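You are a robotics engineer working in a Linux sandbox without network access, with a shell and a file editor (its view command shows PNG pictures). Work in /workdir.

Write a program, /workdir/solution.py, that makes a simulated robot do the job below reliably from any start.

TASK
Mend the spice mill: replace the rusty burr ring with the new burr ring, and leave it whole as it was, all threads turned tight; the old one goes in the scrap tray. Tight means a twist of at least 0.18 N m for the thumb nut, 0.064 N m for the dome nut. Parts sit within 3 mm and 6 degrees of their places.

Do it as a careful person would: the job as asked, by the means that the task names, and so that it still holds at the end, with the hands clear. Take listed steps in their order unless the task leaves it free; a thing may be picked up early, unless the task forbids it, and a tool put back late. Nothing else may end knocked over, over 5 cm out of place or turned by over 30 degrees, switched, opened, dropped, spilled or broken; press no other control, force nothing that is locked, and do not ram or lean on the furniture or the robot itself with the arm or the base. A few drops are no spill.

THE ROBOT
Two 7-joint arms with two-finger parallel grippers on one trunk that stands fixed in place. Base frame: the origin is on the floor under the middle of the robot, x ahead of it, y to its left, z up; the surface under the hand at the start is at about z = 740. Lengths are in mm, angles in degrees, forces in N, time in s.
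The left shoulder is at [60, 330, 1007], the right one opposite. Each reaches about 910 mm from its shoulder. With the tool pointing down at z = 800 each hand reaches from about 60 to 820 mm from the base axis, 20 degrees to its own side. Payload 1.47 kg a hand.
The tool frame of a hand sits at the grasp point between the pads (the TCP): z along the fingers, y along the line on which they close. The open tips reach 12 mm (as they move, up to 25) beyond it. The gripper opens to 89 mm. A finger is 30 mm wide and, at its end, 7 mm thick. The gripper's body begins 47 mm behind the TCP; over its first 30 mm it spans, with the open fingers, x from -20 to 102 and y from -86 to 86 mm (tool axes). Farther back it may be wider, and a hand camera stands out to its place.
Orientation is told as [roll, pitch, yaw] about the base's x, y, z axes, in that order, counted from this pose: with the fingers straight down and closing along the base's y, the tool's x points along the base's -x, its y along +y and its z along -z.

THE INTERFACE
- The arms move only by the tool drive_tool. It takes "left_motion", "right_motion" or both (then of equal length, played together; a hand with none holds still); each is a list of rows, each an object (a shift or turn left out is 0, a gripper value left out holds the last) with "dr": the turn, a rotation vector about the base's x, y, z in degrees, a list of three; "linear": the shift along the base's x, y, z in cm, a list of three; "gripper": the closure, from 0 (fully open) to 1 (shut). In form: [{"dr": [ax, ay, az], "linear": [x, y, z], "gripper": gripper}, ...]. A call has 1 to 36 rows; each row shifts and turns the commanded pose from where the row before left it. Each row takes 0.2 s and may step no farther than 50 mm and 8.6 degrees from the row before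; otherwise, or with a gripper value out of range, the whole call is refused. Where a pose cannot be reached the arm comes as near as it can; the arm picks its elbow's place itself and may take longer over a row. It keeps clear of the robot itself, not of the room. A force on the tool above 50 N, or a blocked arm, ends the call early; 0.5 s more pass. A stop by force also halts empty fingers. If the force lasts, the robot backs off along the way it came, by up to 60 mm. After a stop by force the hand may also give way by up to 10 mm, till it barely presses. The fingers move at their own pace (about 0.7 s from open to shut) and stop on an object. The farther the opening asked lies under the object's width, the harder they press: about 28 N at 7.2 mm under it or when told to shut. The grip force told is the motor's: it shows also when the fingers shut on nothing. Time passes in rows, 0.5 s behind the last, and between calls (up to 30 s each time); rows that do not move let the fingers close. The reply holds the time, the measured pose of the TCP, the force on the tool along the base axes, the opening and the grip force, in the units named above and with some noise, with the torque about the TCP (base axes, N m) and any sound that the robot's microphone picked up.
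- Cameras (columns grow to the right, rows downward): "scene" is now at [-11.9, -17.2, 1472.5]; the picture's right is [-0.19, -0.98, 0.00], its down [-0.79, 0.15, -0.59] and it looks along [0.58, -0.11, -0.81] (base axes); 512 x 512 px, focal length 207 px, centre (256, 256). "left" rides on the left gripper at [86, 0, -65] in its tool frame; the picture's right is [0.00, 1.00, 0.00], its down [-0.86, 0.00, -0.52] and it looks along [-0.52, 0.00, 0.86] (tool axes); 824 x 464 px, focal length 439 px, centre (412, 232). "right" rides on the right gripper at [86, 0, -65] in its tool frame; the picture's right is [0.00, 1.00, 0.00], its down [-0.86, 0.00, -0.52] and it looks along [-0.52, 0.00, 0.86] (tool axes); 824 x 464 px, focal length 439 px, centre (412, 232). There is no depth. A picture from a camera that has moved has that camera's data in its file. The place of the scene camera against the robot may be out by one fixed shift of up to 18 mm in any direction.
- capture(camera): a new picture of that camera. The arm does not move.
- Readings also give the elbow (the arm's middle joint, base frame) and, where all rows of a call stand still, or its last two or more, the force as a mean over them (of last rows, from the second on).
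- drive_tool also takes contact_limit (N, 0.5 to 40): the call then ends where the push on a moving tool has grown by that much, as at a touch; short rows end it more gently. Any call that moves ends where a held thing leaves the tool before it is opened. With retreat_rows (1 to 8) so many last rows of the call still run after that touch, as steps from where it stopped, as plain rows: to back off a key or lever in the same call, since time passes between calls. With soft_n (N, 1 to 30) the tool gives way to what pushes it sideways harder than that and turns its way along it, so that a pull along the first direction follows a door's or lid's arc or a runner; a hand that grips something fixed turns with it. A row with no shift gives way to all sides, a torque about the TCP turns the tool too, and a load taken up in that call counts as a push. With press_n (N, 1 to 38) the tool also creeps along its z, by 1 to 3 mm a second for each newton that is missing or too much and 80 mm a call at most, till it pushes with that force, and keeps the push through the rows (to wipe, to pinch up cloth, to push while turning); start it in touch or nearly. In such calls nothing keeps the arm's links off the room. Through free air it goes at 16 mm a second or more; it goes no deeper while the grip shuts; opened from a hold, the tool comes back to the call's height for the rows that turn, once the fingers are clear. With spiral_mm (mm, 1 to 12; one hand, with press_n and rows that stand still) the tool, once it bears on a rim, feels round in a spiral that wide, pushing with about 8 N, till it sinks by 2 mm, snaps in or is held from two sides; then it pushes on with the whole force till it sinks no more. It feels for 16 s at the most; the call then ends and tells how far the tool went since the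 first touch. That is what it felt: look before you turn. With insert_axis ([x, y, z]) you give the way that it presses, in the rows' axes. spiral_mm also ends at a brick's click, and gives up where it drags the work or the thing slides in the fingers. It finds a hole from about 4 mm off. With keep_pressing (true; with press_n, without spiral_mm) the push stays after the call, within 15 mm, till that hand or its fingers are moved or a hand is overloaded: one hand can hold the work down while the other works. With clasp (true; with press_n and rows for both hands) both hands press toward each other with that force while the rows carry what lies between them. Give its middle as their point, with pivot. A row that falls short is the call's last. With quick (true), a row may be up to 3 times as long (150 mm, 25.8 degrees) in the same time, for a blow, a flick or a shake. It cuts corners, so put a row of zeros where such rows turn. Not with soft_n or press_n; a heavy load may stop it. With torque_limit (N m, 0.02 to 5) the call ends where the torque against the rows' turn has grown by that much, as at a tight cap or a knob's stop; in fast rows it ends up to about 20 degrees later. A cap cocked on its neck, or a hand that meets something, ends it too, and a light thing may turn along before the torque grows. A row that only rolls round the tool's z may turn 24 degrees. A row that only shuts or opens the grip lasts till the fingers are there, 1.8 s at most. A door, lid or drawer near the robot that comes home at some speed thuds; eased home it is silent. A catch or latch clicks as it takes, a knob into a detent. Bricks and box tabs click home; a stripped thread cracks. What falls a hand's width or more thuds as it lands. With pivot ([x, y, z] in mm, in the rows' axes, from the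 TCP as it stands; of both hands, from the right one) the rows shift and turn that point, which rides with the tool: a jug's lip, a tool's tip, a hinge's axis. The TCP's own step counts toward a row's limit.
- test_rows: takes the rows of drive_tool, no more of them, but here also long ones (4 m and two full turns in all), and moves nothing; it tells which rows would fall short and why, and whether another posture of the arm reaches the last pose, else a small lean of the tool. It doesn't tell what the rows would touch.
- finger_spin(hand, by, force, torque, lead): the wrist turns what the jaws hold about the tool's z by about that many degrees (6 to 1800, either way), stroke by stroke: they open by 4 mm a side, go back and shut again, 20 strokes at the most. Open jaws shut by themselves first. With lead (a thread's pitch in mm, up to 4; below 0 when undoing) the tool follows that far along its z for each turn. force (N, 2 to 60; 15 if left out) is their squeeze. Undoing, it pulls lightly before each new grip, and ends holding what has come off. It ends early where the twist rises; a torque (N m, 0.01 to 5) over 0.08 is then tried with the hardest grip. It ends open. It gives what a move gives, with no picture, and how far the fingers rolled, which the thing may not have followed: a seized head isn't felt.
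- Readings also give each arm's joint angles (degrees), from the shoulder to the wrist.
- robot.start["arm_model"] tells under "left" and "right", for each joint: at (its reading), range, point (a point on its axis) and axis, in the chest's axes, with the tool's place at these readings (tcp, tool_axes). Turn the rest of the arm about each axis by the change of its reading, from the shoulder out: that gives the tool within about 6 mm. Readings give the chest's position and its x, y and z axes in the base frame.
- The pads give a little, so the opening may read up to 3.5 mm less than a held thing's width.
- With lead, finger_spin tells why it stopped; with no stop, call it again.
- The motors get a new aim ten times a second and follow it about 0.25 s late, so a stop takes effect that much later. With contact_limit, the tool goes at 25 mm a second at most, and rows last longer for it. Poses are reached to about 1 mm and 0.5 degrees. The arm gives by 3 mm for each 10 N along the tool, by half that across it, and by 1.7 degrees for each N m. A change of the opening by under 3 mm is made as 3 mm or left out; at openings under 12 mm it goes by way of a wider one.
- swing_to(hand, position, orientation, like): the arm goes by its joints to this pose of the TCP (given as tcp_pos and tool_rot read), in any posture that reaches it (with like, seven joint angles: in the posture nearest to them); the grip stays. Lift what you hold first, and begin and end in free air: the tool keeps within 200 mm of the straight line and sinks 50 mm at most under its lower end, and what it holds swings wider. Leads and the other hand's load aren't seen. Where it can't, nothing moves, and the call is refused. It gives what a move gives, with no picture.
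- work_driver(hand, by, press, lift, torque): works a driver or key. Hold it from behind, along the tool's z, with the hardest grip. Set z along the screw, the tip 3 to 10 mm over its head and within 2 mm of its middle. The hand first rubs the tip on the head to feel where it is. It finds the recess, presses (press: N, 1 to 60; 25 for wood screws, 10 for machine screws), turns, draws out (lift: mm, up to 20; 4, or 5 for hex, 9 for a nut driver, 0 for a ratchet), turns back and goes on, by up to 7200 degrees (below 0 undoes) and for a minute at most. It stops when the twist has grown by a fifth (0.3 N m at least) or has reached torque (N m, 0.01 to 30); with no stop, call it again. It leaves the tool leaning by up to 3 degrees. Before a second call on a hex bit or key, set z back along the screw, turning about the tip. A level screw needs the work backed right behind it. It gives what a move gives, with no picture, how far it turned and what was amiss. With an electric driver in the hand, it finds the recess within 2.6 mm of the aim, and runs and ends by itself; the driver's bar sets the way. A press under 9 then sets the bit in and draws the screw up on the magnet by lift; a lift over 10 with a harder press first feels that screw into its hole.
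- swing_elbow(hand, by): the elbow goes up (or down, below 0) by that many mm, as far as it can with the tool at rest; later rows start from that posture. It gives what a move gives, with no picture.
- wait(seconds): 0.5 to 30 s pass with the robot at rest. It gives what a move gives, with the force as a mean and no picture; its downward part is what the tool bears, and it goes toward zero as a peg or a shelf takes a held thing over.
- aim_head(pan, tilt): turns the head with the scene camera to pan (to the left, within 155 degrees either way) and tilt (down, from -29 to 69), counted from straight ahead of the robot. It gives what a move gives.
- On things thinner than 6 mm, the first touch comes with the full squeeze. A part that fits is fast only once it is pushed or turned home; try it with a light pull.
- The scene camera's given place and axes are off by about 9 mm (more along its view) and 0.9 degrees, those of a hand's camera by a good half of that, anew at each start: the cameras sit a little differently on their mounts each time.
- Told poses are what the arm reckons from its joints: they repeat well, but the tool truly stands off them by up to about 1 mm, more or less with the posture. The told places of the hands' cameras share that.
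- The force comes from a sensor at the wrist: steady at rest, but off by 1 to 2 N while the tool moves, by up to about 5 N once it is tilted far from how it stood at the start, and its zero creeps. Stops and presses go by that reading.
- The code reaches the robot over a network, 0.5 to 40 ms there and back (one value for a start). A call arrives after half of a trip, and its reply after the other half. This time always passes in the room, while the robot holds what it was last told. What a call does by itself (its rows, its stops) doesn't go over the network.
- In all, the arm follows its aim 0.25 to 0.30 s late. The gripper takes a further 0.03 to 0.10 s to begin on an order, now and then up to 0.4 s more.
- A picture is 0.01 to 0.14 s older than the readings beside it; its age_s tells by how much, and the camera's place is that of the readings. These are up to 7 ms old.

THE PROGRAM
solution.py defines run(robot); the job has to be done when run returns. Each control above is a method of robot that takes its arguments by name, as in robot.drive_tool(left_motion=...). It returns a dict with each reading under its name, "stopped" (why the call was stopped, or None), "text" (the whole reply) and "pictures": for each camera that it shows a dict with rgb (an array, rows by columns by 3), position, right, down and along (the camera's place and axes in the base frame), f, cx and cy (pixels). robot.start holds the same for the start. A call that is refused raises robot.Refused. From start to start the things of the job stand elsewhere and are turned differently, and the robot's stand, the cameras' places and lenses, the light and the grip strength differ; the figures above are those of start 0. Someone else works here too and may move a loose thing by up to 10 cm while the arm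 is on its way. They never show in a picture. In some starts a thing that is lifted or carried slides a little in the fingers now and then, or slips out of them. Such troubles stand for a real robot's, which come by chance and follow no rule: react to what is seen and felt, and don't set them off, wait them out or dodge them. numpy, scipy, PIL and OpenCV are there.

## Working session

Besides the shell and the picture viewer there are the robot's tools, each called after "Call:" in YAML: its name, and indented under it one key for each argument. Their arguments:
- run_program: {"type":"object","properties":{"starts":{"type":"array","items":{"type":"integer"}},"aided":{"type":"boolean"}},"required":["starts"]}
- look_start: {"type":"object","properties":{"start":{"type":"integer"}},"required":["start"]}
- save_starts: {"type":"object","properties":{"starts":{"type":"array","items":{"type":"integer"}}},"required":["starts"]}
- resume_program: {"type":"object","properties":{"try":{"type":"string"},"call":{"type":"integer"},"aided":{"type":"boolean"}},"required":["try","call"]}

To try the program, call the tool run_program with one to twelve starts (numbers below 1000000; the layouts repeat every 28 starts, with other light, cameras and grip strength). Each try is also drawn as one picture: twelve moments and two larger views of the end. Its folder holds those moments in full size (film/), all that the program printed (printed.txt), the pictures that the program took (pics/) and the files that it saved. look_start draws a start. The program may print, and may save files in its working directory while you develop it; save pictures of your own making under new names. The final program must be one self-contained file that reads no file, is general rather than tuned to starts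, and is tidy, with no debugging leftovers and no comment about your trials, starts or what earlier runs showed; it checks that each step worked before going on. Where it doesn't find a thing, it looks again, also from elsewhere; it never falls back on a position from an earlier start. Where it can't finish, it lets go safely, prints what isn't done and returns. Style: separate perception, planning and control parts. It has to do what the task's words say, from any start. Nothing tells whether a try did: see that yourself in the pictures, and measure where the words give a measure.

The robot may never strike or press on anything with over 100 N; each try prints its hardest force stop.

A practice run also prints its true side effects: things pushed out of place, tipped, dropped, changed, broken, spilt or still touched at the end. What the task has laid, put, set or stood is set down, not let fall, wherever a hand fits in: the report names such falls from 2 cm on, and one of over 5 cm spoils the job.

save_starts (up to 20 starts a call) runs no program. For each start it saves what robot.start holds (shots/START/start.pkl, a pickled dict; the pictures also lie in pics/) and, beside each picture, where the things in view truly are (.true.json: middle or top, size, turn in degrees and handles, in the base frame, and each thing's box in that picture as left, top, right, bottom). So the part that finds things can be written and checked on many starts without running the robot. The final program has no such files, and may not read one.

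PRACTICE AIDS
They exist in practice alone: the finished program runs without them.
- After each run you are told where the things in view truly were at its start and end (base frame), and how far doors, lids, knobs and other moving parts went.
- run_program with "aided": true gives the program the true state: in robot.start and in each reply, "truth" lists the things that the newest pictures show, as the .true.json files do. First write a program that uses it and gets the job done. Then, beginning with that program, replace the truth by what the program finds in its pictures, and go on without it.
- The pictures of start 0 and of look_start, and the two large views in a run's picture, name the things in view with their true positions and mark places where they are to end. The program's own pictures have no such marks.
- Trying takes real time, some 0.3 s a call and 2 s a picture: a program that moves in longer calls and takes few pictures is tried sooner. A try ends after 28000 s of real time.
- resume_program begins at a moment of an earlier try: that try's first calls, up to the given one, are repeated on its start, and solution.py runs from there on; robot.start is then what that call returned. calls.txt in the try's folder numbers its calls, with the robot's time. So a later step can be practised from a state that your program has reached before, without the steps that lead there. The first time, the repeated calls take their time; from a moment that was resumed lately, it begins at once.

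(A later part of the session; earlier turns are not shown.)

```bash
cd /workdir && cat src/d_scene.py
```

```text
# ======================================================================================
# Perception: what is known of the scene
# ======================================================================================

class TableMap:
    """Where the table round the mill is bare. One picture with an edge or another colour on a cell rules it out.

    For each cell it also tells how far it is from anything not bare (room), from anything bare or known
    (strangeness) and, at the least, from the table's edge (inland).
    """

    CELL = 4.0
    REACH = 560.0

    def __init__(self, centre, views, things, blockers):
        self.centre, self.height = centre, centre[2]
        count = 2 * round(self.REACH / self.CELL) + 1
        self.cells = (centre + grid(*[(self.REACH, self.CELL)] * 2, (0, 1))).reshape(count, count, 3)
        self.near = np.linalg.norm(self.cells - centre, axis=2) < 150
        plain, marked = np.zeros((2, count, count), bool)
        for view in views:
            seen, rough = self.read(view, blockers(view))
            plain |= seen & ~rough
            marked |= seen & rough
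        patches, _ = ndimage.label(ndimage.binary_opening(plain & ~marked, np.ones((3, 3))))
        self.bare = np.isin(patches, patches[self.near]) & (patches > 0)
        covered = self.distance_from(self.tops(things) > self.height) < 24
        self.room = self.distance_from(~self.bare)
        self.strangeness = self.distance_from(self.bare | covered)
        hull = cv2.convexHull(np.argwhere(self.bare | self.near & covered)[:, ::-1])
        self.inland = self.distance_from(cv2.fillConvexPoly(np.zeros((count, count), np.uint8), hull, 1) == 0)

    def read(self, view, shapes):
        """The cells that a view shows, and those that don't look like bare table."""
        pixels = view.project(self.cells)
        rays = view.eye - self.cells
        seen = view.contains(pixels, 8) & (np.linalg.norm(rays, axis=2) < 2.2 * rays[..., 2])
        seen &= sample(view.silhouette(shapes, 9).astype(np.float32), pixels) == 0
        tones = cv2.GaussianBlur(view.tones, (0, 0), 1.2)
        steps = np.linalg.norm(np.dstack([cv2.Sobel(tones, -1, *order) / 4 for order in ((1, 0), (0, 1))]), axis=2)
        rough = sample(cv2.dilate(steps / view.contrast, np.ones((5, 5), np.uint8)), pixels) > 1.0
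        colours = sample(tones, pixels)[..., 1:]
        usual = seen & self.near & ~rough
        if usual.sum() < 200:
            return np.zeros_like(seen), rough
        return seen, rough | (np.linalg.norm(colours - np.median(colours[usual], 0), axis=2) > 0.1)

    def index(self, points):
        cells = np.round((points[..., :2] - self.cells[0, 0, :2]) / self.CELL).astype(int)
        return tuple(np.moveaxis(np.clip(cells, 0, len(self.cells) - 1), -1, 0))

    def distance_from(self, cells):
        return ndimage.distance_transform_edt(~cells) * self.CELL

    def tops(self, things):
        """For each cell, the height of the highest of the things on it."""
        tops = np.full(self.near.shape, self.height)
        for thing in things:
            points = apply(thing.pose, thing.shape.points)
            np.maximum.at(tops, self.index(points), points[:, 2])
        tops[[0, -1]] = tops[:, [0, -1]] = self.height
        return ndimage.maximum_filter(tops, 3)


def apart(points, places):
    """Tells for points whether, as seen from above, they keep off all of some places."""
    offsets = points[:, None, :2] - np.reshape(places, (-1, 3))[:, :2]
    return np.all(np.linalg.norm(offsets, axis=2) > 18, 1)


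def stances(shape, period):
    """The turns about the upright that a search has to try."""
    count = max(int(np.ceil(period / search_step(shape)[1])), 1)
    return [turn('z', period * k / count) for k in range(count)]


class Scene:
    """The things of the job and where they were last seen."""

    def __init__(self, hands):
        self.hands = hands
        self.table = None
        self.mill = Thing('spice mill', BOX, 180)
        self.spindle = Thing('spindle', SPINDLE, 60)
        self.studs = [Thing('stud', STUD, 0) for _ in STUDS]
        self.tray = Thing('scrap tray', TRAY, 180)
        self.old_ring, self.new_ring = (
            Part(f'{age} burr ring', RING, 60, self.mill, height=-SOCKET_DEPTH, depth=SOCKET_DEPTH, rise=112, girth=44,
                 grips=ring_grips(40, 48), spare_grips=ring_grips(0, 14, 21, 25, 29), lies=lies, handles=RING_HANDLES)
            for age, lies in (('rusty', ANY_SIDE[:2]), ('new', ANY_SIDE)))
        self.hopper = Part('hopper', HOPPER, 180, self.mill, height=0, depth=43, rise=102, girth=22,
                           grips=[shift(z=81) @ attitude(yaw) for yaw in (0, 180)], spare_grips=[],
                           lies=ANY_SIDE[:1], handles=HOPPER_HANDLES)
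        self.crank = Part('crank', CRANK, 360, self.spindle, height=BOSS_TOP, depth=19, rise=36, girth=14,
                          grips=[shift(-30, 0, 26.5) @ attitude(180)],
                          spare_grips=[shift(x, 0, 26.5) @ attitude(yaw) for x in (-26, -44) for yaw in (0, 180)],
                          lies=[turn('x', tilt) for tilt in (0, 77, -77)], handles=CRANK_HANDLES)
        self.thumb_nuts = [Nut('thumb nut', THUMB_NUT, stud, height=PLATE, depth=14, girth=25, waist=9,
                               turns=6.0, span=72, tight=0.18, firm=0.28) for stud in self.studs]
        self.dome_nut = Nut('dome nut', DOME_NUT, self.spindle, height=BOSS_TOP + HUB_HEIGHT, depth=12, girth=24,
                            waist=7, turns=6.5, span=240, tight=0.064, firm=0.17)
        self.parts = [self.dome_nut, self.crank, *self.thumb_nuts, self.hopper, self.old_ring, self.new_ring]

    def things(self, *left_out):
        things = [self.mill, self.spindle, *self.studs, self.tray, *self.parts]
        return [thing for thing in things if thing.known and thing not in left_out]

    def other_hand(self, hand):
        return self.hands[1 - self.hands.index(hand)]

    def blockers(self, view, *left_out):
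        """The shapes that may hide something in a view."""
        hands = [hand for hand in self.hands if hand.camera is not view.camera]
        return [thing.shape.placed(thing.pose) for thing in self.things(*left_out) + hands]

    def body(self):
        """The things that make up the mill's rigid body at present, and their shape in the mill's frame."""
        things = [self.mill, *self.studs, *(part for part in (self.hopper, *self.thumb_nuts) if part.mounted)]
        shapes = [thing.shape.placed(inverse(self.mill.pose) @ thing.pose) for thing in things]
        return things, sum(shapes[1:], shapes[0])

    def assume_whole_mill(self, frame):
        self.mill.put(frame)
        self.spindle.put(frame, self.mill)
        for stud, place in zip(self.studs, STUDS):
            stud.put(frame @ shift(*place), self.mill)
        for part in (self.old_ring, self.hopper, *self.thumb_nuts, self.dome_nut):
            part.put(part.seat, part.base)

    def find_mill(self, view, centre):
        """Searches a view for the mill; its place is good only to the error of the camera."""
        things, shape = self.body()
        level = np.array([*centre[:2], self.mill.pose[2, 3]])
        yaws = [turn('z', yaw_of(self.mill.pose) - 90) @ stance for stance in stances(shape, 180)]
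        seen = search([view], shape, yaws, level, 300)
        if seen.support > 0.38:
            self.mill.put(seen.pose)
        return seen.support > 0.38

    def calibrate(self, views):
        """Finds a camera's error and the mill's pose from views of the mill from all round."""
        things, shape = self.body()
        camera, results = views[0].camera, []
        for quarter in (0, 90):
            camera.error = np.eye(4)
            seen = calibrate(views, shape, self.mill.pose @ turn('z', quarter), self.blockers(views[0], *things))
            results.append((seen, camera.error))
            if self.crank.known:
                break
        seen, error = max(results, key=lambda result: result[0].support)
        camera.calibrated = seen.support > 0.45
        camera.error = error if camera.calibrated else np.eye(4)
        if camera.calibrated:
            self.mill.put(seen.pose)
        return camera.calibrated

    def find_crank(self, views):
        """Finds which way the crank points on the spindle, and how it sags."""
        crank = self.crank
        others = self.blockers(views[0], crank)
        frames = [crank.seat @ turn('z', yaw) for yaw in range(0, 360, 3)]
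        fields = [blurred(view.edge_field(), 4) for view in views]
        scores = [sum(sweep(view, CRANK, [frame], np.zeros((1, 3)), field, others)[0][0]
                      for view, field in zip(views, fields)) for frame in frames]
        seen = fit(views, CRANK, frames[np.argmax(scores)], freedom((1, 1, 1), (0, 4, 5)), others,
                   reaches=(10, 7, 5, 3, 2, 2))
        if seen.support > 0.4:
            crank.put(seen.pose, self.spindle)
        return seen.support > 0.4

    def map_table(self, views):
        self.table = TableMap(apply(self.mill.pose, [0, 0, -BOX_HEIGHT]), views, self.things(), self.blockers)

    def learn_colours(self, views):
        """Notes the colours of the small parts, whose outlines alone are easily mistaken."""
        for part in (self.dome_nut, self.crank, *self.thumb_nuts):
            part.colour = Colour(views, apply(part.pose, part.mark), self.blockers(views[0], part, self.spindle, *self.studs))

    def open_ground(self, *things):
        """The cells of the table that are free of some things."""
        table = self.table
        return (table.tops(things) < table.height + 10) & (table.distance_from(table.bare) < 90)

    def rivals(self, part):
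        """The places of other parts that could be taken for this one."""
        return [other.centre for other in self.things(part, self.hopper)
                if other in self.parts and (other.shape is part.shape or not other.carrier)]

    def find(self, thing, views, centre, reach, shunned=(), doubt=0.0):
        """Searches for a thing round a centre; with some doubt allowed, a weaker sighting will do."""
        shunned = [*shunned, *self.rivals(thing)]
        seen = (self.see_fallen if thing.fallen else self.see_standing)(thing, views, centre, reach, shunned)
        found = seen.points > 60 and seen.support > 0.44 - doubt
        if found:
            thing.put(seen.pose)
        return found

    def see_standing(self, thing, views, centre, reach, shunned):
        free = self.open_ground(*self.things(thing))
        return search(views, thing.shape, stances(thing.shape, thing.period), np.array([*centre[:2], self.table.height]),
                      reach, self.blockers(views[0], thing),
                      lambda view, points: free[self.table.index(points)] & apart(points, shunned))

    def see_fallen(self, part, views, centre, reach, shunned):
        """Looks for a part that lies anyhow on the table, in the tray or on the mill."""
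        others, free = self.blockers(views[0], part), self.open_ground(self.mill)
        top = apply(self.mill.pose, [0, 0, PLATE * self.hopper.mounted])
        levels = [(np.array([*centre[:2], self.table.height]), reach, lambda points: free[self.table.index(points)])]
        sightings = []
        if np.linalg.norm((centre - top)[:2]) < reach + 100:
            levels.append((top, 100, lambda points: np.abs(apply(inverse(self.mill.pose), points)[:, :2]).max(1) < 68))
            sightings.append(self.see_on_base(part, views))

        def telling(view, spots):
            likely = apart(spots, shunned) & (part.colour.seen_at(view, spots) if part.colour else True)
            likely[likely] = view.shows(spots[likely], others)
            return likely

        def credible(seen):
            if seen.points <= 60 or apply(seen.pose, part.shape.corners)[:, 2].min() < self.table.height - 3:
                return False
            spot = apply(seen.pose, [part.mark])
            return 2 * sum(telling(view, spot)[0] for view in views) > sum(view.shows(spot, others)[0] for view in views)

        for (middle, span, ground), lie in itertools.product(levels, part.lies):
            lying = part.resting(lie)
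            x, y, z = apply(lying, part.mark)
            family = [yaw @ shift(-x, -y) @ lying for yaw in stances(part.shape, part.period if abs(lie[2, 2]) > 0.9 else 360)]
            sightings.append(search(views, part.shape, family, middle, span, others,
                                    lambda view, points: ground(points) & telling(view, points + z * UP), False))
        level = best_of(filter(credible, sightings))
        if level.pose is None:
            return level
        place = apply(level.pose, part.mark)
        frames = [upright(place, yaw) @ lie @ pose(-part.mark) for lie in part.lies for yaw in range(0, 360, 3)]
        leaning = best_of(filter(credible, [level, *tumble(views, part.shape, frames, place, 13, 3.0, others)]))
        for frame in (level.pose, leaning.pose):
            finer = tumble(views, part.shape, [frame] * 80, apply(frame, part.mark), 4, 1.5, others)
            leaning = best_of(filter(credible, [leaning, *finer]))
        return leaning if leaning.support > level.support + 0.04 else level

    def see_on_base(self, part, views):
        """Looks for a part that has fallen back onto what it belongs on."""
        others = self.blockers(views[0], part)
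        frames = [part.seat @ stance for stance in stances(part.shape, part.period)]
        shifts = grid((6, 2), (6, 2), (part.depth / 2, 2)) + part.depth / 2 * UP
        guesses = [sweep(view, part.shape, frames, shifts, blurred(view.edge_field(), 2.5), others)[0][1] for view in views]
        return best_of(fit(views, part.shape, guess, freedom((3, 3, 3), (1, 1, 8)), others) for guess in guesses)

    def judge_fall(self, part):
        """Tells from a fallen part's pose whether it is upright after all, and whether it is on its base."""
        x, y, z = apply(inverse(part.seat), part.pose[:3, 3])
        if tilt_of(part.pose) < 25 and np.hypot(x, y) < 12 and -3 < z < part.depth + 3:
            part.put(part.pose, part.base)
        part.fallen = tilt_of(part.pose) > 10 and not part.mounted

    def refit(self, thing, view):
        """Looks for a loose thing near its known place."""
        swing = 12 if thing.period or thing.fallen else 0
        seen = fit_nearby(view, thing.shape, thing.pose, 10, swing, self.blockers(view, thing))
        if seen.support > 0.44:
            thing.put(seen.pose)
        return seen.support > 0.44

    def refit_mill(self, view):
        """Looks for the mill near its known place; a view that shows too little of it changes nothing."""
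        things, shape = self.body()
        seen = fit_nearby(view, shape, self.mill.pose, 6, 0, self.blockers(view, *things), freedom((4, 4, 1), (0, 0, 1)))
        if seen.points < 130:
            return True
        if seen.support > 0.36:
            self.mill.put(seen.pose)
        return seen.support > 0.36

    def refit_spindle(self, view):
        """Looks for the bare spindle, which may stand a little off the mill's axis, and for the turn of its hexagon."""
        others = self.blockers(view, self.spindle)
        seen = fit_nearby(view, SPINDLE, self.spindle.pose, 6, 0, others, freedom((3, 3, 0), (0, 0, 0)))
        if seen.points < 60:
            return True
        if seen.support < 0.42:
            return False
        others.append(SPINDLE_THREAD.placed(seen.pose))
        shank = best_of(fit([view], SHANK, seen.pose @ turn('z', yaw), freedom((1, 1, 0.5), (0, 0, 6)), others,
                            reaches=(3, 2, 2, 2)) for yaw in range(-30, 30, 6))
        yaw = yaw_of(shank.pose if shank.support > 0.45 else seen.pose)
        self.spindle.put(upright(seen.pose[:3, 3], yaw), self.mill)
        return True

    def refit_held(self, part, view):
        """Looks whether a held part has slid or swung between the pads."""
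        seen = fit_in_hand(view, part.shape, part.pose, self.blockers(view, part))
        if seen.support > 0.45 and (distance(seen.pose, part.pose) > 1.5 or angle_between(seen.pose, part.pose) > 3):
            part.put(seen.pose, part.carrier)

    def see_on_seat(self, part, view):
        """Looks how high and how level a part stands over its seat."""
        shifts = grid((0, 1), (0, 1), (10, 1)) + 10 * UP
        return fit_among(view, part.shape, part.pose, [part.pose], shifts, freedom((1, 1, 2), (2, 2, 2)),
                         self.blockers(view, part))
```

```bash
cd /workdir && cat src/e_plan.py
```

```text
# ======================================================================================
# Planning: reach, clearance, routes, grips and places to put things down
# ======================================================================================

FULL_GAP = 88.8
HOVER = 45.0
DETOUR = 4.0
LEANS = [attitude(0, lean) for lean in range(-28, 63, 5)]


class Trouble(Exception):
    """A step didn't work out as planned."""


class Arm:
    """What an arm can reach, reckoned with its elbow up."""

    SPARE = 8.0

    def __init__(self, start, side):
        model = start['arm_model'][side]
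        joints, axis = np.array(model['point'], float), np.array(model['tool_axes'][2], float)
        self.shoulder = np.array(start['chest position'], float) + joints[0]
        self.upper, self.fore = np.linalg.norm(joints[3] - joints[0]), np.linalg.norm(joints[4] - joints[3])
        self.droop = np.degrees(np.arccos(abs(unit(joints[4] - joints[3]) @ model['axis'][4])))
        self.length = (model['tcp'] - joints[4]) @ axis
        self.offset = np.linalg.norm(model['tcp'] - joints[4] - self.length * axis)
        self.side = 1 if side == 'left' else -1
        self.home = self.facing([330, 420 * self.side, 1100], 180 - 120 * self.side)

    def azimuth(self, position):
        return bearing(np.asarray(position) - self.shoulder)

    def facing(self, position, roll, lean=0.0):
        """The tool at a position, with its wrist rolled from 0 to 360."""
        return pose(position) @ attitude(self.azimuth(position) + roll, lean)

    def wrist(self, tool):
        axis = tool[:3, 2]
        out = tool[:3, 3] - self.length * axis - self.shoulder
        return self.shoulder + out - self.offset * unit(out - (out @ axis) * axis)

    def elbow(self, tool):
        out = self.wrist(tool) - self.shoulder
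        span, along = np.linalg.norm(out), unit(out)
        ahead = np.clip((span ** 2 + self.upper ** 2 - self.fore ** 2) / (2 * span), -self.upper, self.upper)
        return self.shoulder + ahead * along + np.sqrt(self.upper ** 2 - ahead ** 2) * unit(UP - along[2] * along)

    def margin(self, tool):
        """How much farther the arm could stretch."""
        return self.upper + self.fore - np.linalg.norm(self.wrist(tool) - self.shoulder)

    def wrist_angles(self, tool):
        """The roll of the tool, from 0 to 360, and its bend from the forearm."""
        wrist = self.wrist(tool)
        forearm = apply(turn(heading(self.azimuth(wrist) + 90), self.droop), unit(wrist - self.elbow(tool)))
        hinge = np.cross(forearm, tool[:3, 2])
        return (np.degrees(np.arctan2(-hinge @ tool[:3, 0], hinge @ tool[:3, 1])) % 360,
                np.degrees(np.arccos(np.clip(forearm @ tool[:3, 2], -1, 1))))

    def within_reach(self, tool, most=25.0, spare=SPARE):
        """The tool, tipped about its pads toward the shoulder by as little as brings it within reach."""
        pads = pose((tool @ PADS)[:3, 3])
        axis = heading(self.azimuth(tool[:3, 3]) - 90)
        for tip in np.arange(0, most + 0.1, 0.5):
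            tipped = pads @ turn(axis, tip) @ inverse(pads) @ tool
            if self.margin(tipped) >= spare:
                break
        return tipped

    def strain(self, tool):
        """How awkward a pose is: 0 at ease, infinite beyond reach."""
        tipped = self.within_reach(tool, 4)
        margin, (roll, bend) = self.margin(tipped), self.wrist_angles(tipped)
        excess = np.array([(40 - margin) / (40 - self.SPARE), (margin - 380) / 100, (abs(roll - 180) - 125) / 40,
                           (35 - bend) / 27, (bend - 120) / 40])
        if excess.max() > 1:
            return np.inf
        return np.maximum(excess, 0).sum() + 2 * angle_between(tool, tipped)

    def bones(self, tool):
        """Points along the forearm and the hand."""
        joints = [self.elbow(tool), self.wrist(tool), *apply(tool, [[0, 0, -self.length], [0, 0, -60]])]
        return np.concatenate([np.linspace(first, second, 6) for first, second in zip(joints, joints[1:])])

    def path(self, start, goal, step):
        """Poses on the straight way to a goal; they turn the way round that the wrist allows, and keep it bent."""
        winding = [self.azimuth(self.wrist(tool)) + self.wrist_angles(tool)[0] for tool in (start, goal)]
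        spin = wrap(yaw_of(goal) - yaw_of(start))
        spin += 360 * round((winding[1] - winding[0] - spin) / 360)
        first, last = (turn('z', -yaw_of(tool)) @ pose(rotation=tool[:3, :3]) for tool in (start, goal))
        tip = np.radians(turn_between(first, last))
        count = int(np.ceil(max(1, distance(start, goal) / step, np.hypot(spin, np.degrees(np.linalg.norm(tip))) / 6.5)))
        poses = [upright(start[:3, 3] + share * (goal - start)[:3, 3], yaw_of(start) + share * spin)
                 @ nudge([0, 0, 0, *(share * tip)]) @ first for share in np.arange(1, count) / count]
        if abs(spin) > 60 and min(self.wrist_angles(tool)[1] for tool in poses) < 30:
            middle = poses[len(poses) // 2]
            middle = pose(middle[:3, 3]) @ attitude(yaw_of(middle))
            return self.path(start, middle, step) + self.path(middle, goal, step)
        return [self.within_reach(tool) if abs(spin) > 20 else tool for tool in poses] + [goal]


class Obstacles:
    """The heights to stay above. Ground that wasn't seen to be bare is taken to rise steeply."""

    def __init__(self, table, things, arm, other_hand=None):
        self.table, self.arm = table, arm
        self.bones = other_hand and other_hand.arm.bones(other_hand.pose)
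        self.tight = table.tops(things + [other_hand] if other_hand else things)
        self.loose = ndimage.maximum_filter(self.tight, 7)
        self.doubt = self.table.height + np.minimum(1.5 * self.table.strangeness, 280)

    def passable(self, points):
        cells, heights = self.table.index(points), points[:, 2]
        return np.all(heights > np.maximum(self.loose[cells] + 9, self.doubt[cells] - 10))

    def hazard(self, points):
        """How near to harm it is to bring these points down: 0 in the clear, infinite in a known thing."""
        cells, heights = self.table.index(points), points[:, 2]
        if np.any(heights < self.tight[cells] - 1.5):
            return np.inf
        close = (heights < self.loose[cells]) & (self.loose[cells] > self.table.height)
        return max(np.max(self.doubt[cells] - heights), 0) / 20 + 0.6 * close.any()

    def crowding(self, tool):
        """How near the arm comes to the other one."""
        if self.bones is None:
            return 0.0
        apart = np.linalg.norm(self.arm.bones(tool)[:, None] - self.bones, axis=2).min()
        return np.inf if apart < 130 else max(200 - apart, 0) / 25


Choice = collections.namedtuple('Choice', 'cost hand tool')


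def cheapest(choices, what):
    best = min(choices, key=lambda choice: choice.cost, default=None)
    if best is None or not np.isfinite(best.cost):
        raise Trouble(f'found no way to {what}')
    return best


def alike(frame, period):
    """The poses in which a thing of this period looks as it does in a frame."""
    return [frame @ turn('z', yaw) for yaw in range(0, 360, period or 30)]


class Planner:
    """Chooses hands, poses and routes from what is known of the scene; moves nothing."""

    def __init__(self, scene):
        self.scene = scene

    def obstacles_now(self, hand):
        scene = self.scene
        return Obstacles(scene.table, scene.things(hand.load), hand.arm, scene.other_hand(hand))

    def obstacles_for(self, hand, part):
        """What is in the way when a part is on the table: the other hand for the dome nut, a bare mill for a ring."""
        scene = self.scene
        gone = [other for other in scene.parts if other.carrier and part.shape is RING]
        return Obstacles(scene.table, scene.things(part, *gone), hand.arm,
                         scene.other_hand(hand) if part is scene.dome_nut else None)

    def route(self, hand, goal, gap):
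        """The corners of the lowest clear way to a goal: straight up, across and straight down."""
        obstacles = self.obstacles_now(hand)
        body = hand_shape(round(gap)).points
        if hand.load:
            body = np.concatenate([body, apply(hand.load.local, hand.load.shape.points)])
        lowest = max(hand.aim[2, 3], goal[2, 3])
        for height in np.arange(lowest, max(lowest, self.scene.table.height + 420) + 1, 8):
            up, over = (hand.arm.within_reach(raised(tool, height - tool[2, 3])) for tool in (hand.aim, goal))
            if all(obstacles.passable(apply(tool, body)) for tool in [up, *hand.arm.path(up, over, 12)]):
                return up, over, hand.arm.within_reach(goal)
        raise Trouble('found no clear way for the hand')

    def views_round_mill(self, hand):
        """Poses above the mill from which the hand's camera sees it from all round."""
        arm = hand.arm
        return [arm.facing(apply(self.scene.mill.pose, [0, 0, 160]), 180 + arm.side * roll, lean)
                for roll, lean in ((-135, 0), (-45, 0), (-30, 30), (45, 0), (120, 0))]

    def lookouts(self, hand, place, rolls, height):
        """Poses, at a height over a place or as much higher as is clear, from which the hand's camera sees it."""
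        obstacles, body, tools = self.obstacles_now(hand), hand_shape(round(FULL_GAP)).points, []
        for roll in rolls:
            for rise in range(0, 160, 20):
                tool = hand.arm.within_reach(hand.arm.facing(place + (height + rise) * UP, roll), spare=30)
                if np.isfinite(hand.arm.strain(tool) + obstacles.crowding(tool)) and obstacles.passable(apply(tool, body)):
                    tools.append(tool)
                    break
        return tools

    @staticmethod
    def effort(hand, tool, rise):
        """The cost of working at a pose and straight above it."""
        return max(hand.arm.strain(tool), hand.arm.strain(raised(tool, rise)))

    @staticmethod
    def reluctance(hand):
        """A hand whose camera is not yet calibrated is used only where it is clearly better."""
        return 0.0 if hand.camera.calibrated else 2.5

    def stroke_middle(self, hand, nut):
        """The tool on a seated nut, halfway through a stroke; at a stud it keeps its camera off the hopper."""
        position = apply(nut.seat, [0, 0, nut.grip_height])
        if nut is self.scene.dome_nut:
            return hand.arm.facing(position, 180)
        return pose(position) @ attitude(bearing(self.scene.mill.pose[:3, 3] - position))

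    def stroke_end(self, hand, nut, way, height=0.0):
        """The tool at the anticlockwise (1) or clockwise (-1) end of a stroke, on a nut at a height over its seat."""
        return raised(self.stroke_middle(hand, nut), height) @ turn('z', -way * nut.span / 2)

    def nut_effort(self, hand, nut):
        return max(self.effort(hand, self.stroke_end(hand, nut, way), nut.turns + 4) for way in (-1, 1))

    def thumb_nut_hand(self, nut):
        return cheapest((Choice(self.nut_effort(hand, nut) + self.reluctance(hand), hand, None)
                         for hand in self.scene.hands), f'reach a {nut.name}').hand

    def crank_hands(self):
        """The hand that works on the dome nut and the crank, and the one that holds the crank's knob."""
        scene = self.scene
        grip = scene.crank.pose @ scene.crank.grips[0]
        choices = [Choice(max(self.nut_effort(worker, scene.dome_nut), self.effort(worker, grip, scene.crank.rise))
                          + self.reluctance(worker) + min(hold.cost for hold in self.holds(holder)), worker, holder)
                   for worker, holder in (scene.hands, scene.hands[::-1])]
        return cheapest(choices, 'hold the crank and turn the dome nut')[1:]

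    def holds(self, hand):
        """Grips on the crank's knob from beyond it, with the hand lying low and its camera underneath."""
        crank = self.scene.crank
        knob = pose(apply(crank.pose, KNOB))
        tools = [knob @ attitude(yaw_of(crank.pose) + hand.arm.side * -swing, -60) @ shift(z=-13)
                 for swing in (20, 0, 35)]
        return [Choice(0.5 * rank + max(hand.arm.strain(tool), hand.arm.strain(tool @ shift(z=-70))), hand, tool)
                for rank, tool in enumerate(tools)]

    def grip_cost(self, hand, obstacles, part, frame, grip):
        """The cost of holding a part in a frame, to take it up from there or to leave it there."""
        tool = frame @ grip
        cost = self.effort(hand, tool, HOVER / 2)
        if np.isfinite(cost):
            cost += obstacles.crowding(tool) + obstacles.hazard(apply(tool, hand_shape(round(part.opening)).points))
        return cost

    def grip_on_mill(self, part, hands):
        """The hand and the grip that lift a part off the mill and can take it to where it goes."""
        scene = self.scene
        choices = [Choice(self.effort(hand, part.pose @ grip, part.rise) + self.reluctance(hand), hand, grip)
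                   for hand in hands for grip in part.grips]
        best = Choice(np.inf, None, None)
        for cost, hand, grip in sorted(choices, key=lambda choice: choice.cost):
            if cost >= best.cost:
                break
            if part is scene.old_ring:
                cost += min(spot.cost for spot in self.tray_spots(hand, grip))
            if part is scene.hopper:
                cost += max(self.parking(hand, part, grip, self.reserved(part)).cost - 4, 0)
            best = min(best, Choice(cost, hand, grip), key=lambda choice: choice.cost)
        return cheapest([best], f'take the {part.name} off the mill')

    def onward_effort(self, hand, part, grip):
        """The cost of bringing a part to its seat in a grip; a nut can be turned to suit the hand."""
        if isinstance(part, Nut):
            return 0.0
        return min(self.effort(hand, seat @ grip, part.rise)
                   for seat in alike(part.seat, 60 if part is self.scene.crank else part.period))

    def grip_on_table(self, part, hands, onward=False):
        """The hand and the grip that take a loose part up, to move it or to bring it onward to its seat."""
        choices = []
        for hand in hands:
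            obstacles = self.obstacles_for(hand, part)
            grips = [(grip, self.onward_effort(hand, part, grip) if onward else 0) for grip in part.grips]
            grips += [(grip, DETOUR if onward else 0) for grip in part.spare_grips]
            choices += [Choice(self.grip_cost(hand, obstacles, part, part.pose, grip) + cost + self.reluctance(hand),
                               hand, grip) for grip, cost in grips if np.isfinite(cost)]
        return cheapest(choices, f'take up the {part.name}')

    def handle_grips(self, part):
        """Grips on a fallen part, with their costs: the better, the more upright the hand can then turn it."""
        ground = apply(part.pose, part.shape.corners)[:, 2].min()
        fingers = finger_shape(part.widths[0]).corners
        handles = [frame @ handle.frame for frame in alike(part.pose, part.period) for handle in part.handles]
        handles = {(*handle[:3, 3].round(), round(yaw_of(handle) % 180 / 10)): handle
                   for handle in sorted(handles, key=lambda handle: -abs(handle[2, 1])) if abs(handle[2, 1]) < 0.35}
        for handle, half, skew, lean in itertools.product(handles.values(), (0, 180), (0, -25, 25), (0, -20, -30, 20, 40)):
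            for aside, depth in ((0, 17), (0, 22), (-8, 20), (8, 20)):
                tool = pose(handle[:3, 3]) @ attitude(yaw_of(handle) + half + skew, lean) @ shift(lean / 4 + aside, 0, -depth)
                tool = raised(tool, max(ground + 1.5 - apply(tool, fingers)[:, 2].min(), 0))
                grip = inverse(part.pose) @ tool
                if part.passes_between_fingers(grip):
                    yield tilt_of(self.most_upright(grip)) / 8 + abs(skew) / 8 + abs(aside) / 8 + (depth - 17) / 5, grip

    def grip_to_turn_over(self, part):
        """The hand and the grip that take a fallen part up, to turn it upright or at least into the open."""
        best, grips = Choice(np.inf, None, None), sorted(self.handle_grips(part), key=lambda entry: entry[0])
        for hand in self.scene.hands:
            obstacles = self.obstacles_for(hand, part)
            for cost, grip in grips:
                cost += self.reluctance(hand)
                if cost >= best.cost:
                    break
                cost += self.grip_cost(hand, obstacles, part, part.pose, grip)
                best = min(best, Choice(cost, hand, grip), key=lambda choice: choice.cost)
        return cheapest([best], f'take up the fallen {part.name}')

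    @staticmethod
    def most_upright(grip):
        """The most upright stance that leaning the hand can give a part in a grip."""
        return min((lean @ inverse(grip) for lean in LEANS), key=lambda frame: -frame[2, 2])

    def ledge(self, hand, grip):
        """The tool's pose that stands the new ring on a free corner of the mill's box."""
        ring = self.scene.new_ring
        obstacles = self.obstacles_for(hand, ring)
        frames = [frame for ledge in LEDGES for frame in alike(self.scene.mill.pose @ shift(*ledge), 60)]
        return cheapest((Choice(self.grip_cost(hand, obstacles, ring, frame, grip) + frame[0, 3] / 100, hand, frame @ grip)
                         for frame in frames), 'stand the ring on the box').tool

    def tray_spots(self, hand, grip):
        """The ways to stand the old ring in the middle of the tray; each holds the tool's pose."""
        ring = self.scene.old_ring
        obstacles = self.obstacles_for(hand, ring)
        return [Choice(self.grip_cost(hand, obstacles, ring, frame, grip), hand, frame @ grip)
                for frame in alike(raised(self.scene.tray.pose, TRAY_FLOOR), 30)]

    def parking(self, hand, part, grip, reserved=(), shunned=()):
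        """The best way to stand a part on bare table: far from its edge, below reserved points, off shunned places."""
        table = self.scene.table
        obstacles = self.obstacles_for(hand, part)
        ceiling = np.full(table.bare.shape, np.inf)
        for points in reserved:
            np.minimum.at(ceiling, table.index(points), points[:, 2] - 6)
        ceiling = ndimage.minimum_filter(ceiling, 5)
        stance = part.resting(np.eye(4))
        if part.fallen:
            stance = part.resting(self.most_upright(grip), apply(grip, hand_shape(round(part.opening)).corners))
        solid, grip = apply(stance, part.shape.points), stance @ grip
        width = np.ptp(solid[:, :2], axis=0).min() / 2
        apart = table.distance_from(obstacles.tight > table.height)
        room = np.minimum(table.room, apart + 12)
        fits = (table.room >= max(16, 0.4 * width)) & (apart >= width)
        places = table.cells[::2, ::2][fits[::2, ::2]]
        costs = (np.linalg.norm((places - self.scene.mill.pose[:3, 3])[:, :2], axis=1) / 150
                 + np.maximum(max(64 if part.fallen else 36, width) - room[table.index(places)], 0) / 10
                 + np.maximum(120 - table.inland[table.index(places)], 0) / 35)
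        for place in shunned:
            costs[np.linalg.norm((places - place)[:, :2], axis=1) < 40] = np.inf
        best = Choice(np.inf, hand, None)
        for k in np.argsort(costs):
            if costs[k] >= best.cost:
                break
            if hand.arm.margin(pose(places[k]) @ grip) < -25:
                continue
            for frame in alike(upright(places[k], yaw_of(self.scene.mill.pose)), 15 if width > 30 else 30):
                points = apply(frame, solid)
                if np.all(points[:, 2] < ceiling[table.index(points)]):
                    cost = costs[k] + obstacles.hazard(points) + abs(wrap(yaw_of(frame @ grip) - yaw_of(hand.aim))) / 400
                    if cost < best.cost:
                        cost += self.grip_cost(hand, obstacles, part, frame, grip)
                    if cost < best.cost:
                        best = Choice(cost, hand, frame @ grip)
        return best

    def reserved(self, part):
        """The room that a parked part has to leave for the rings and for the hopper."""
        scene, clouds = self.scene, []
        ring, hopper = scene.new_ring, scene.hopper
        if not ring.mounted and part is not ring:
            _, hand, grip = self.grip_on_table(ring, scene.hands, onward=True)
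            clouds.append(apply(ring.pose @ grip, hand_shape(ring.opening).points))
        if scene.old_ring.mounted and hopper.mounted and part is not hopper:
            _, hand, grip = self.grip_on_mill(hopper, scene.hands)
            tool = self.parking(hand, hopper, grip, clouds).tool
            clouds += [apply(tool @ inverse(grip), HOPPER.points), apply(tool, hand_shape(hopper.opening).points)]
            _, hand, grip = self.grip_on_mill(scene.old_ring, scene.hands)
            clouds.append(apply(cheapest(self.tray_spots(hand, grip), 'reach the tray').tool, hand_shape(ring.opening).points))
        return clouds
```

```bash
cd /workdir && cat src/f_control.py
```

```text
# ======================================================================================
# Control: the hands
# ======================================================================================

SQUEEZE = 9.0
STILL = {}


class Slip(Trouble):
    """A held part has left the fingers."""


class Rig:
    """The robot and its latest readings."""

    def __init__(self, robot):
        self.robot, self.readings = robot, dict(robot.start)

    def call(self, control, **arguments):
        reply = getattr(self.robot, control)(**arguments)
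        self.readings.update(reply)
        return reply


def grip_row(gap):
    return {'gripper': float(np.clip(1 - gap / FULL_GAP, 0, 1))}


def rows_along(poses):
    return [{'linear': ((there - here)[:3, 3] / 10).tolist(), 'dr': turn_between(here, there).tolist()}
            for here, there in zip(poses, poses[1:])]


class Hand:
    """One arm with its gripper and camera. Its aim is the pose that it was last told to take."""

    def __init__(self, rig, side):
        self.rig, self.side = rig, side
        self.arm = Arm(rig.readings, side)
        self.camera = Camera()
        self.aim = self.pose
        self.load = None
        self.zero = np.zeros(4)

    def read(self, name):
        return np.array(self.rig.readings[f'{self.side}_{name}'], float)

    @property
    def pose(self):
        rotation = Rotation.from_euler('xyz', self.read('tool_rot'), degrees=True).as_matrix()
        return pose(self.read('tcp_pos'), rotation) @ turn('y', 180)

    @property
    def gap(self):
        return float(self.read('finger_gap'))

    @property
    def push(self):
        return self.read('contact_force') - self.zero[:3]

    @property
    def twist(self):
        """The torque on the tool about the upright."""
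        return float(self.read('torque')[2] - self.zero[3])

    @property
    def shape(self):
        return hand_shape(round(self.gap))

    @property
    def flipped(self):
        """Whether the wrist has gone over to the posture in which it reaches less."""
        joints = self.read('joint angles')
        return joints[5] < 0 or abs(joints[4]) > 115

    def look(self):
        picture = self.rig.call('capture', camera=self.side)['pictures'][self.side]
        return View(picture, self.camera, self.read('tcp_pos'), self.gap)

    def drive(self, rows, **options):
        """Plays rows; returns why they were stopped, or None."""
        for first in range(0, len(rows), 36):
            reply = self.rig.call('drive_tool', **{f'{self.side}_motion': rows[first:first + 36]}, **options)
            if reply['stopped']:
                break
        for row in rows:
            rotation = Rotation.from_rotvec(row.get('dr', [0, 0, 0]), degrees=True).as_matrix()
            self.aim = pose(self.aim[:3, 3] + 10 * np.array(row.get('linear', [0, 0, 0])), rotation @ self.aim[:3, :3])
        if reply['stopped'] or 'press_n' in options or 'out of reach' in reply['text'] or not self.at(self.aim, 4):
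            self.aim = self.pose
        self.check_load()
        return reply['stopped']

    def holds(self, least, most):
        """Whether the shut fingers stand as on something of a width between these."""
        return max(least - SQUEEZE / 2, 2) < self.gap < most + 4

    def check_load(self):
        part = self.load
        if part and not self.holds(part.widths[0], FULL_GAP):
            part.put(part.pose)
            self.load, part.lost, part.fallen = None, True, True
            raise Slip(f'the {part.name} slipped out of the fingers')

    def rows(self, start, goal, step):
        return rows_along([start, *self.arm.path(start, goal, step)])

    def at(self, goal, slack=1.2):
        return distance(self.pose, goal) < slack and angle_between(self.pose, goal) < 0.7 * slack

    def go(self, goal, step=30.0, slack=1.2, **options):
        """Moves straight through free air, and makes sure that the tool got there."""
        for attempt in range(4):
            if self.at(goal, slack if attempt else 0.5):
                return
            if attempt == 2:
                self.ease()
            if attempt:
                self.aim = self.pose
            stopped = self.drive(self.rows(self.aim, goal, step) + [STILL], **options)
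            if stopped and 'force' in stopped:
                raise Trouble(f'the {self.side} hand met something on its way')
        if not self.at(goal, 2.5 * slack):
            raise Trouble(f'the {self.side} hand did not get where it was sent')

    def follow(self, corners, gap=None):
        """Travels up, across and down, feeling its way on the last stretch."""
        up, over, goal = corners
        step = 22.0 if self.load else 35.0
        if not self.at(up, 3):
            self.go(up, step, 3)
        if gap is not None:
            self.set_gap(gap)
        self.go(over, step, 3)
        self.ease()
        if distance(over, goal) > 70:
            self.go(self.arm.within_reach(raised(goal, 60)), step, 3)
        self.go(goal, 5, contact_limit=10)

    def swing(self, goal, joints):
        """Goes by the joints to a pose, in the posture nearest to the given one."""
        angles = Rotation.from_matrix((goal @ turn('y', 180))[:3, :3]).as_euler('xyz', degrees=True)
        try:
            self.rig.call('swing_to', hand=self.side, position=goal[:3, 3].tolist(), orientation=angles.tolist(),
                          like=[float(joint) for joint in joints])
        except self.rig.robot.Refused:
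            return False
        self.aim = goal.copy() if self.at(goal, 1) else self.pose
        self.check_load()
        return True

    def ease(self):
        """Brings an elbow that has drifted sideways back up, in small steps that leave the tool in place."""
        drift = np.inf
        for _ in range(6):
            joints = self.read('joint angles')
            if not 20 < abs(joints[2]) < drift - 2:
                return
            drift = abs(joints[2])
            joints[[0, 2]] += np.clip(joints[2], -20, 20) * np.array([1, -1])
            if not self.swing(self.aim, joints):
                return

    def swing_home(self):
        """Goes from any start to the home pose, by a way that stays high."""
        home, side = self.arm.home, self.arm.side
        self.go(self.arm.within_reach(raised(self.aim, max(home[2, 3] + 40 - self.aim[2, 3], 0))), slack=30)
        joints = [-side * self.arm.azimuth(home[:3, 3]), -35, 0, 125, 0, 95, -120]
        if not self.swing(raised(home, 40), joints):
            self.go(pose(raised(home, 40)[:3, 3], self.aim[:3, :3]), slack=40)
            self.swing(raised(home, 40), joints)
        self.go(home, slack=3)

    def set_gap(self, gap):
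        if abs(gap - self.gap) > 1.5:
            self.drive([grip_row(gap)])

    def close_on(self, widths, squeeze=SQUEEZE):
        """Shuts the fingers; tells whether something of one of these widths is between them."""
        self.drive([grip_row(min(widths) - squeeze)])
        return self.holds(min(widths), max(widths))

    def take(self, part):
        """From now on the part rides in this hand, and its loss is noticed."""
        part.put(part.pose, self)
        self.load = part

    def release(self, frame, carrier=None):
        part, self.load = self.load, None
        part.put(frame, carrier)
        self.set_gap(part.opening)

    def feel_to(self, goal, limit, slow):
        """Moves toward a goal, slowly on the last stretch, till it touches; returns how far it stopped short."""
        goal = self.arm.within_reach(goal, 4)
        for attempt in range(5):
            before, way = self.pose, (goal - self.aim)[:3, 3]
            near, rows = self.aim, []
            if attempt == 0 and np.linalg.norm(way) > slow + 4:
                near = pose(goal[:3, 3] - slow * unit(way), goal[:3, :3])
                rows = self.rows(self.aim, near, 4.5)
            stopped = self.drive(rows + self.rows(near, goal, 1.2), contact_limit=limit)
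            if not stopped or distance(self.pose, goal) < 1 or (attempt and distance(before, self.pose) < 1):
                break
        return distance(self.pose, goal)

    def lift(self, height, limit):
        """Pulls straight up; tells whether nothing held the hand back."""
        goal = self.arm.within_reach(raised(self.aim, height), 4)
        for _ in range(3):
            stopped = self.drive(self.rows(self.aim, goal, 3 if limit > 5 else 1.5) + [STILL], contact_limit=limit)
            if not stopped or 'force' in stopped:
                break
        return distance(self.pose, goal) < 3

    def spiral(self, width):
        """Feels round for the hole that the held part goes into."""
        self.drive([STILL] * 3, press_n=6, spiral_mm=width, insert_axis=[0, 0, -1])

    def circle(self, centre, degrees, step):
        """Takes the tool round the upright through a centre."""
        axis, count = pose(centre[:3, 3]), int(np.ceil(abs(degrees) / step))
        poses = [axis @ turn('z', degrees * k / count) @ inverse(axis) @ self.aim for k in range(count + 1)]
        self.drive(rows_along(poses))

    def roll_rows(self, degrees, step):
        """Rows that turn the tool about its own axis; anticlockwise as seen from above counts up."""
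        count = int(np.ceil(abs(degrees) / step))
        return [{'dr': (-self.aim[:3, 2] * degrees / count).tolist()} for _ in range(count)]

    def tare(self):
        """Takes the sensor's zero from the last readings; the hand has to be at rest in free air."""
        self.zero = np.array([*self.read('contact_force'), self.read('torque')[2]])

    def loosen(self):
        """Opens fingers that are shut on something which the hand doesn't carry."""
        if not self.load and self.read('grip_force') > 8:
            self.set_gap(self.gap + 10)


class Strokes:
    """Turns a nut stroke by stroke, anticlockwise (way 1) or clockwise (-1), from the tool's pose at a start.

    The hand follows the thread up or down by a travel in mm, and moves to the nut's axis where it feels a push.
    """

    def __init__(self, hand, nut, start, way, travel):
        self.hand, self.nut, self.start, self.way, self.travel = hand, nut, start.copy(), way, travel
        self.turned = 0.0

    @property
    def done(self):
        """How far the present stroke has come."""
        middle = self.way * self.nut.span / 2
        return self.way * (middle + wrap(yaw_of(self.hand.aim) - yaw_of(self.start) - middle))

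    @property
    def turns(self):
        return (self.turned + self.done) / 360

    def count(self, turns):
        return int(turns * 360 / self.nut.span)

    def roll(self, angle, gap, step=22.0, goal=None, **options):
        """Sets the fingers, rolls to an angle of the stroke and on to any goal; tells whether a twist stopped it."""
        hand = self.hand
        for _ in range(4):
            degrees = self.way * (angle - self.done)
            ending = [STILL] if goal is None else hand.rows(hand.aim @ turn('z', -degrees), goal, 5)
            stopped = hand.drive([grip_row(gap), *hand.roll_rows(degrees, step), *ending], **options)
            if not stopped or 'torque' in stopped:
                return bool(stopped)
            if 'force' in stopped:
                break
        raise Trouble(f'the hand was held up while turning the {self.nut.name}')

    def advance(self, angle, squeeze=SQUEEZE, step=22.0, **options):
        twisted = self.roll(angle, self.nut.girth - squeeze, step, **options)
        if not self.hand.holds(*self.nut.widths):
            raise Trouble(f'the {self.nut.name} is not between the fingers')
        return twisted

    def go_back(self):
        """Opens the fingers and returns to the start of a stroke."""
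        push = self.hand.push * [1, 1, 0]
        if np.linalg.norm(push) > 2.5:
            self.start[:3, 3] += unit(push) * min(0.15 * np.linalg.norm(push), 1.2)
        self.turned += self.done
        self.roll(0, self.nut.girth + 8, goal=raised(self.start, self.way * min(self.turned / 360, self.travel)))

    def undo(self):
        """Unscrews till a light pull lifts the nut off; it is then in the hand."""
        hand, nut = self.hand, self.nut
        for _ in range(self.count(nut.turns + 4)):
            self.advance(nut.span)
            nut.put(raised(nut.seat, nut.turns - self.travel + min(self.turns, self.travel)), nut.base)
            if self.turns > nut.turns + 0.6 and self.pull():
                return
            self.go_back()
        raise Trouble(f'the {nut.name} does not come off')

    def pull(self):
        hand, nut, before = self.hand, self.nut, self.hand.aim.copy()
        frame = nut.pose
        hand.take(nut)
        if hand.lift(14, 3.5):
            return True
        hand.go(before, 3, slack=2)
        hand.load = None
        nut.put(frame, nut.base)
        return False

    def do_up(self):
        """Screws on with an easy grip, briskly at first and then feeling for the seat; returns the last twist."""
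        hand, nut = self.hand, self.nut
        for _ in range(self.count(nut.turns + 3)):
            self.go_back()
            if self.turns + nut.span / 360 < nut.turns - 0.7:
                felt = self.advance(nut.span, 6) or hand.twist > 0.15
            else:
                hand.close_on(nut.widths, 6)
                felt = self.advance(nut.span, 6, 7, torque_limit=0.08) or hand.twist > 0.1
            twist = felt and self.tighten()
            if twist:
                return twist
        raise Trouble(f'the {nut.name} does not come tight')

    def tighten(self):
        """Turns on in small steps with a hard grip; returns the twist once it is firm, or None if it stays slack."""
        nut, twists = self.nut, [0.0]
        for _ in range(24):
            if self.done > nut.span - 2:
                self.go_back()
            self.advance(self.done + 3)
            twists.append(self.hand.twist)
            if min(twists[-2:]) > nut.firm or min(twists[-8:]) > nut.tight + 0.03:
                return min(twists[-2:])
            if len(twists) > 8 and max(twists[-8:]) < 0.05:
                break
        return None
```

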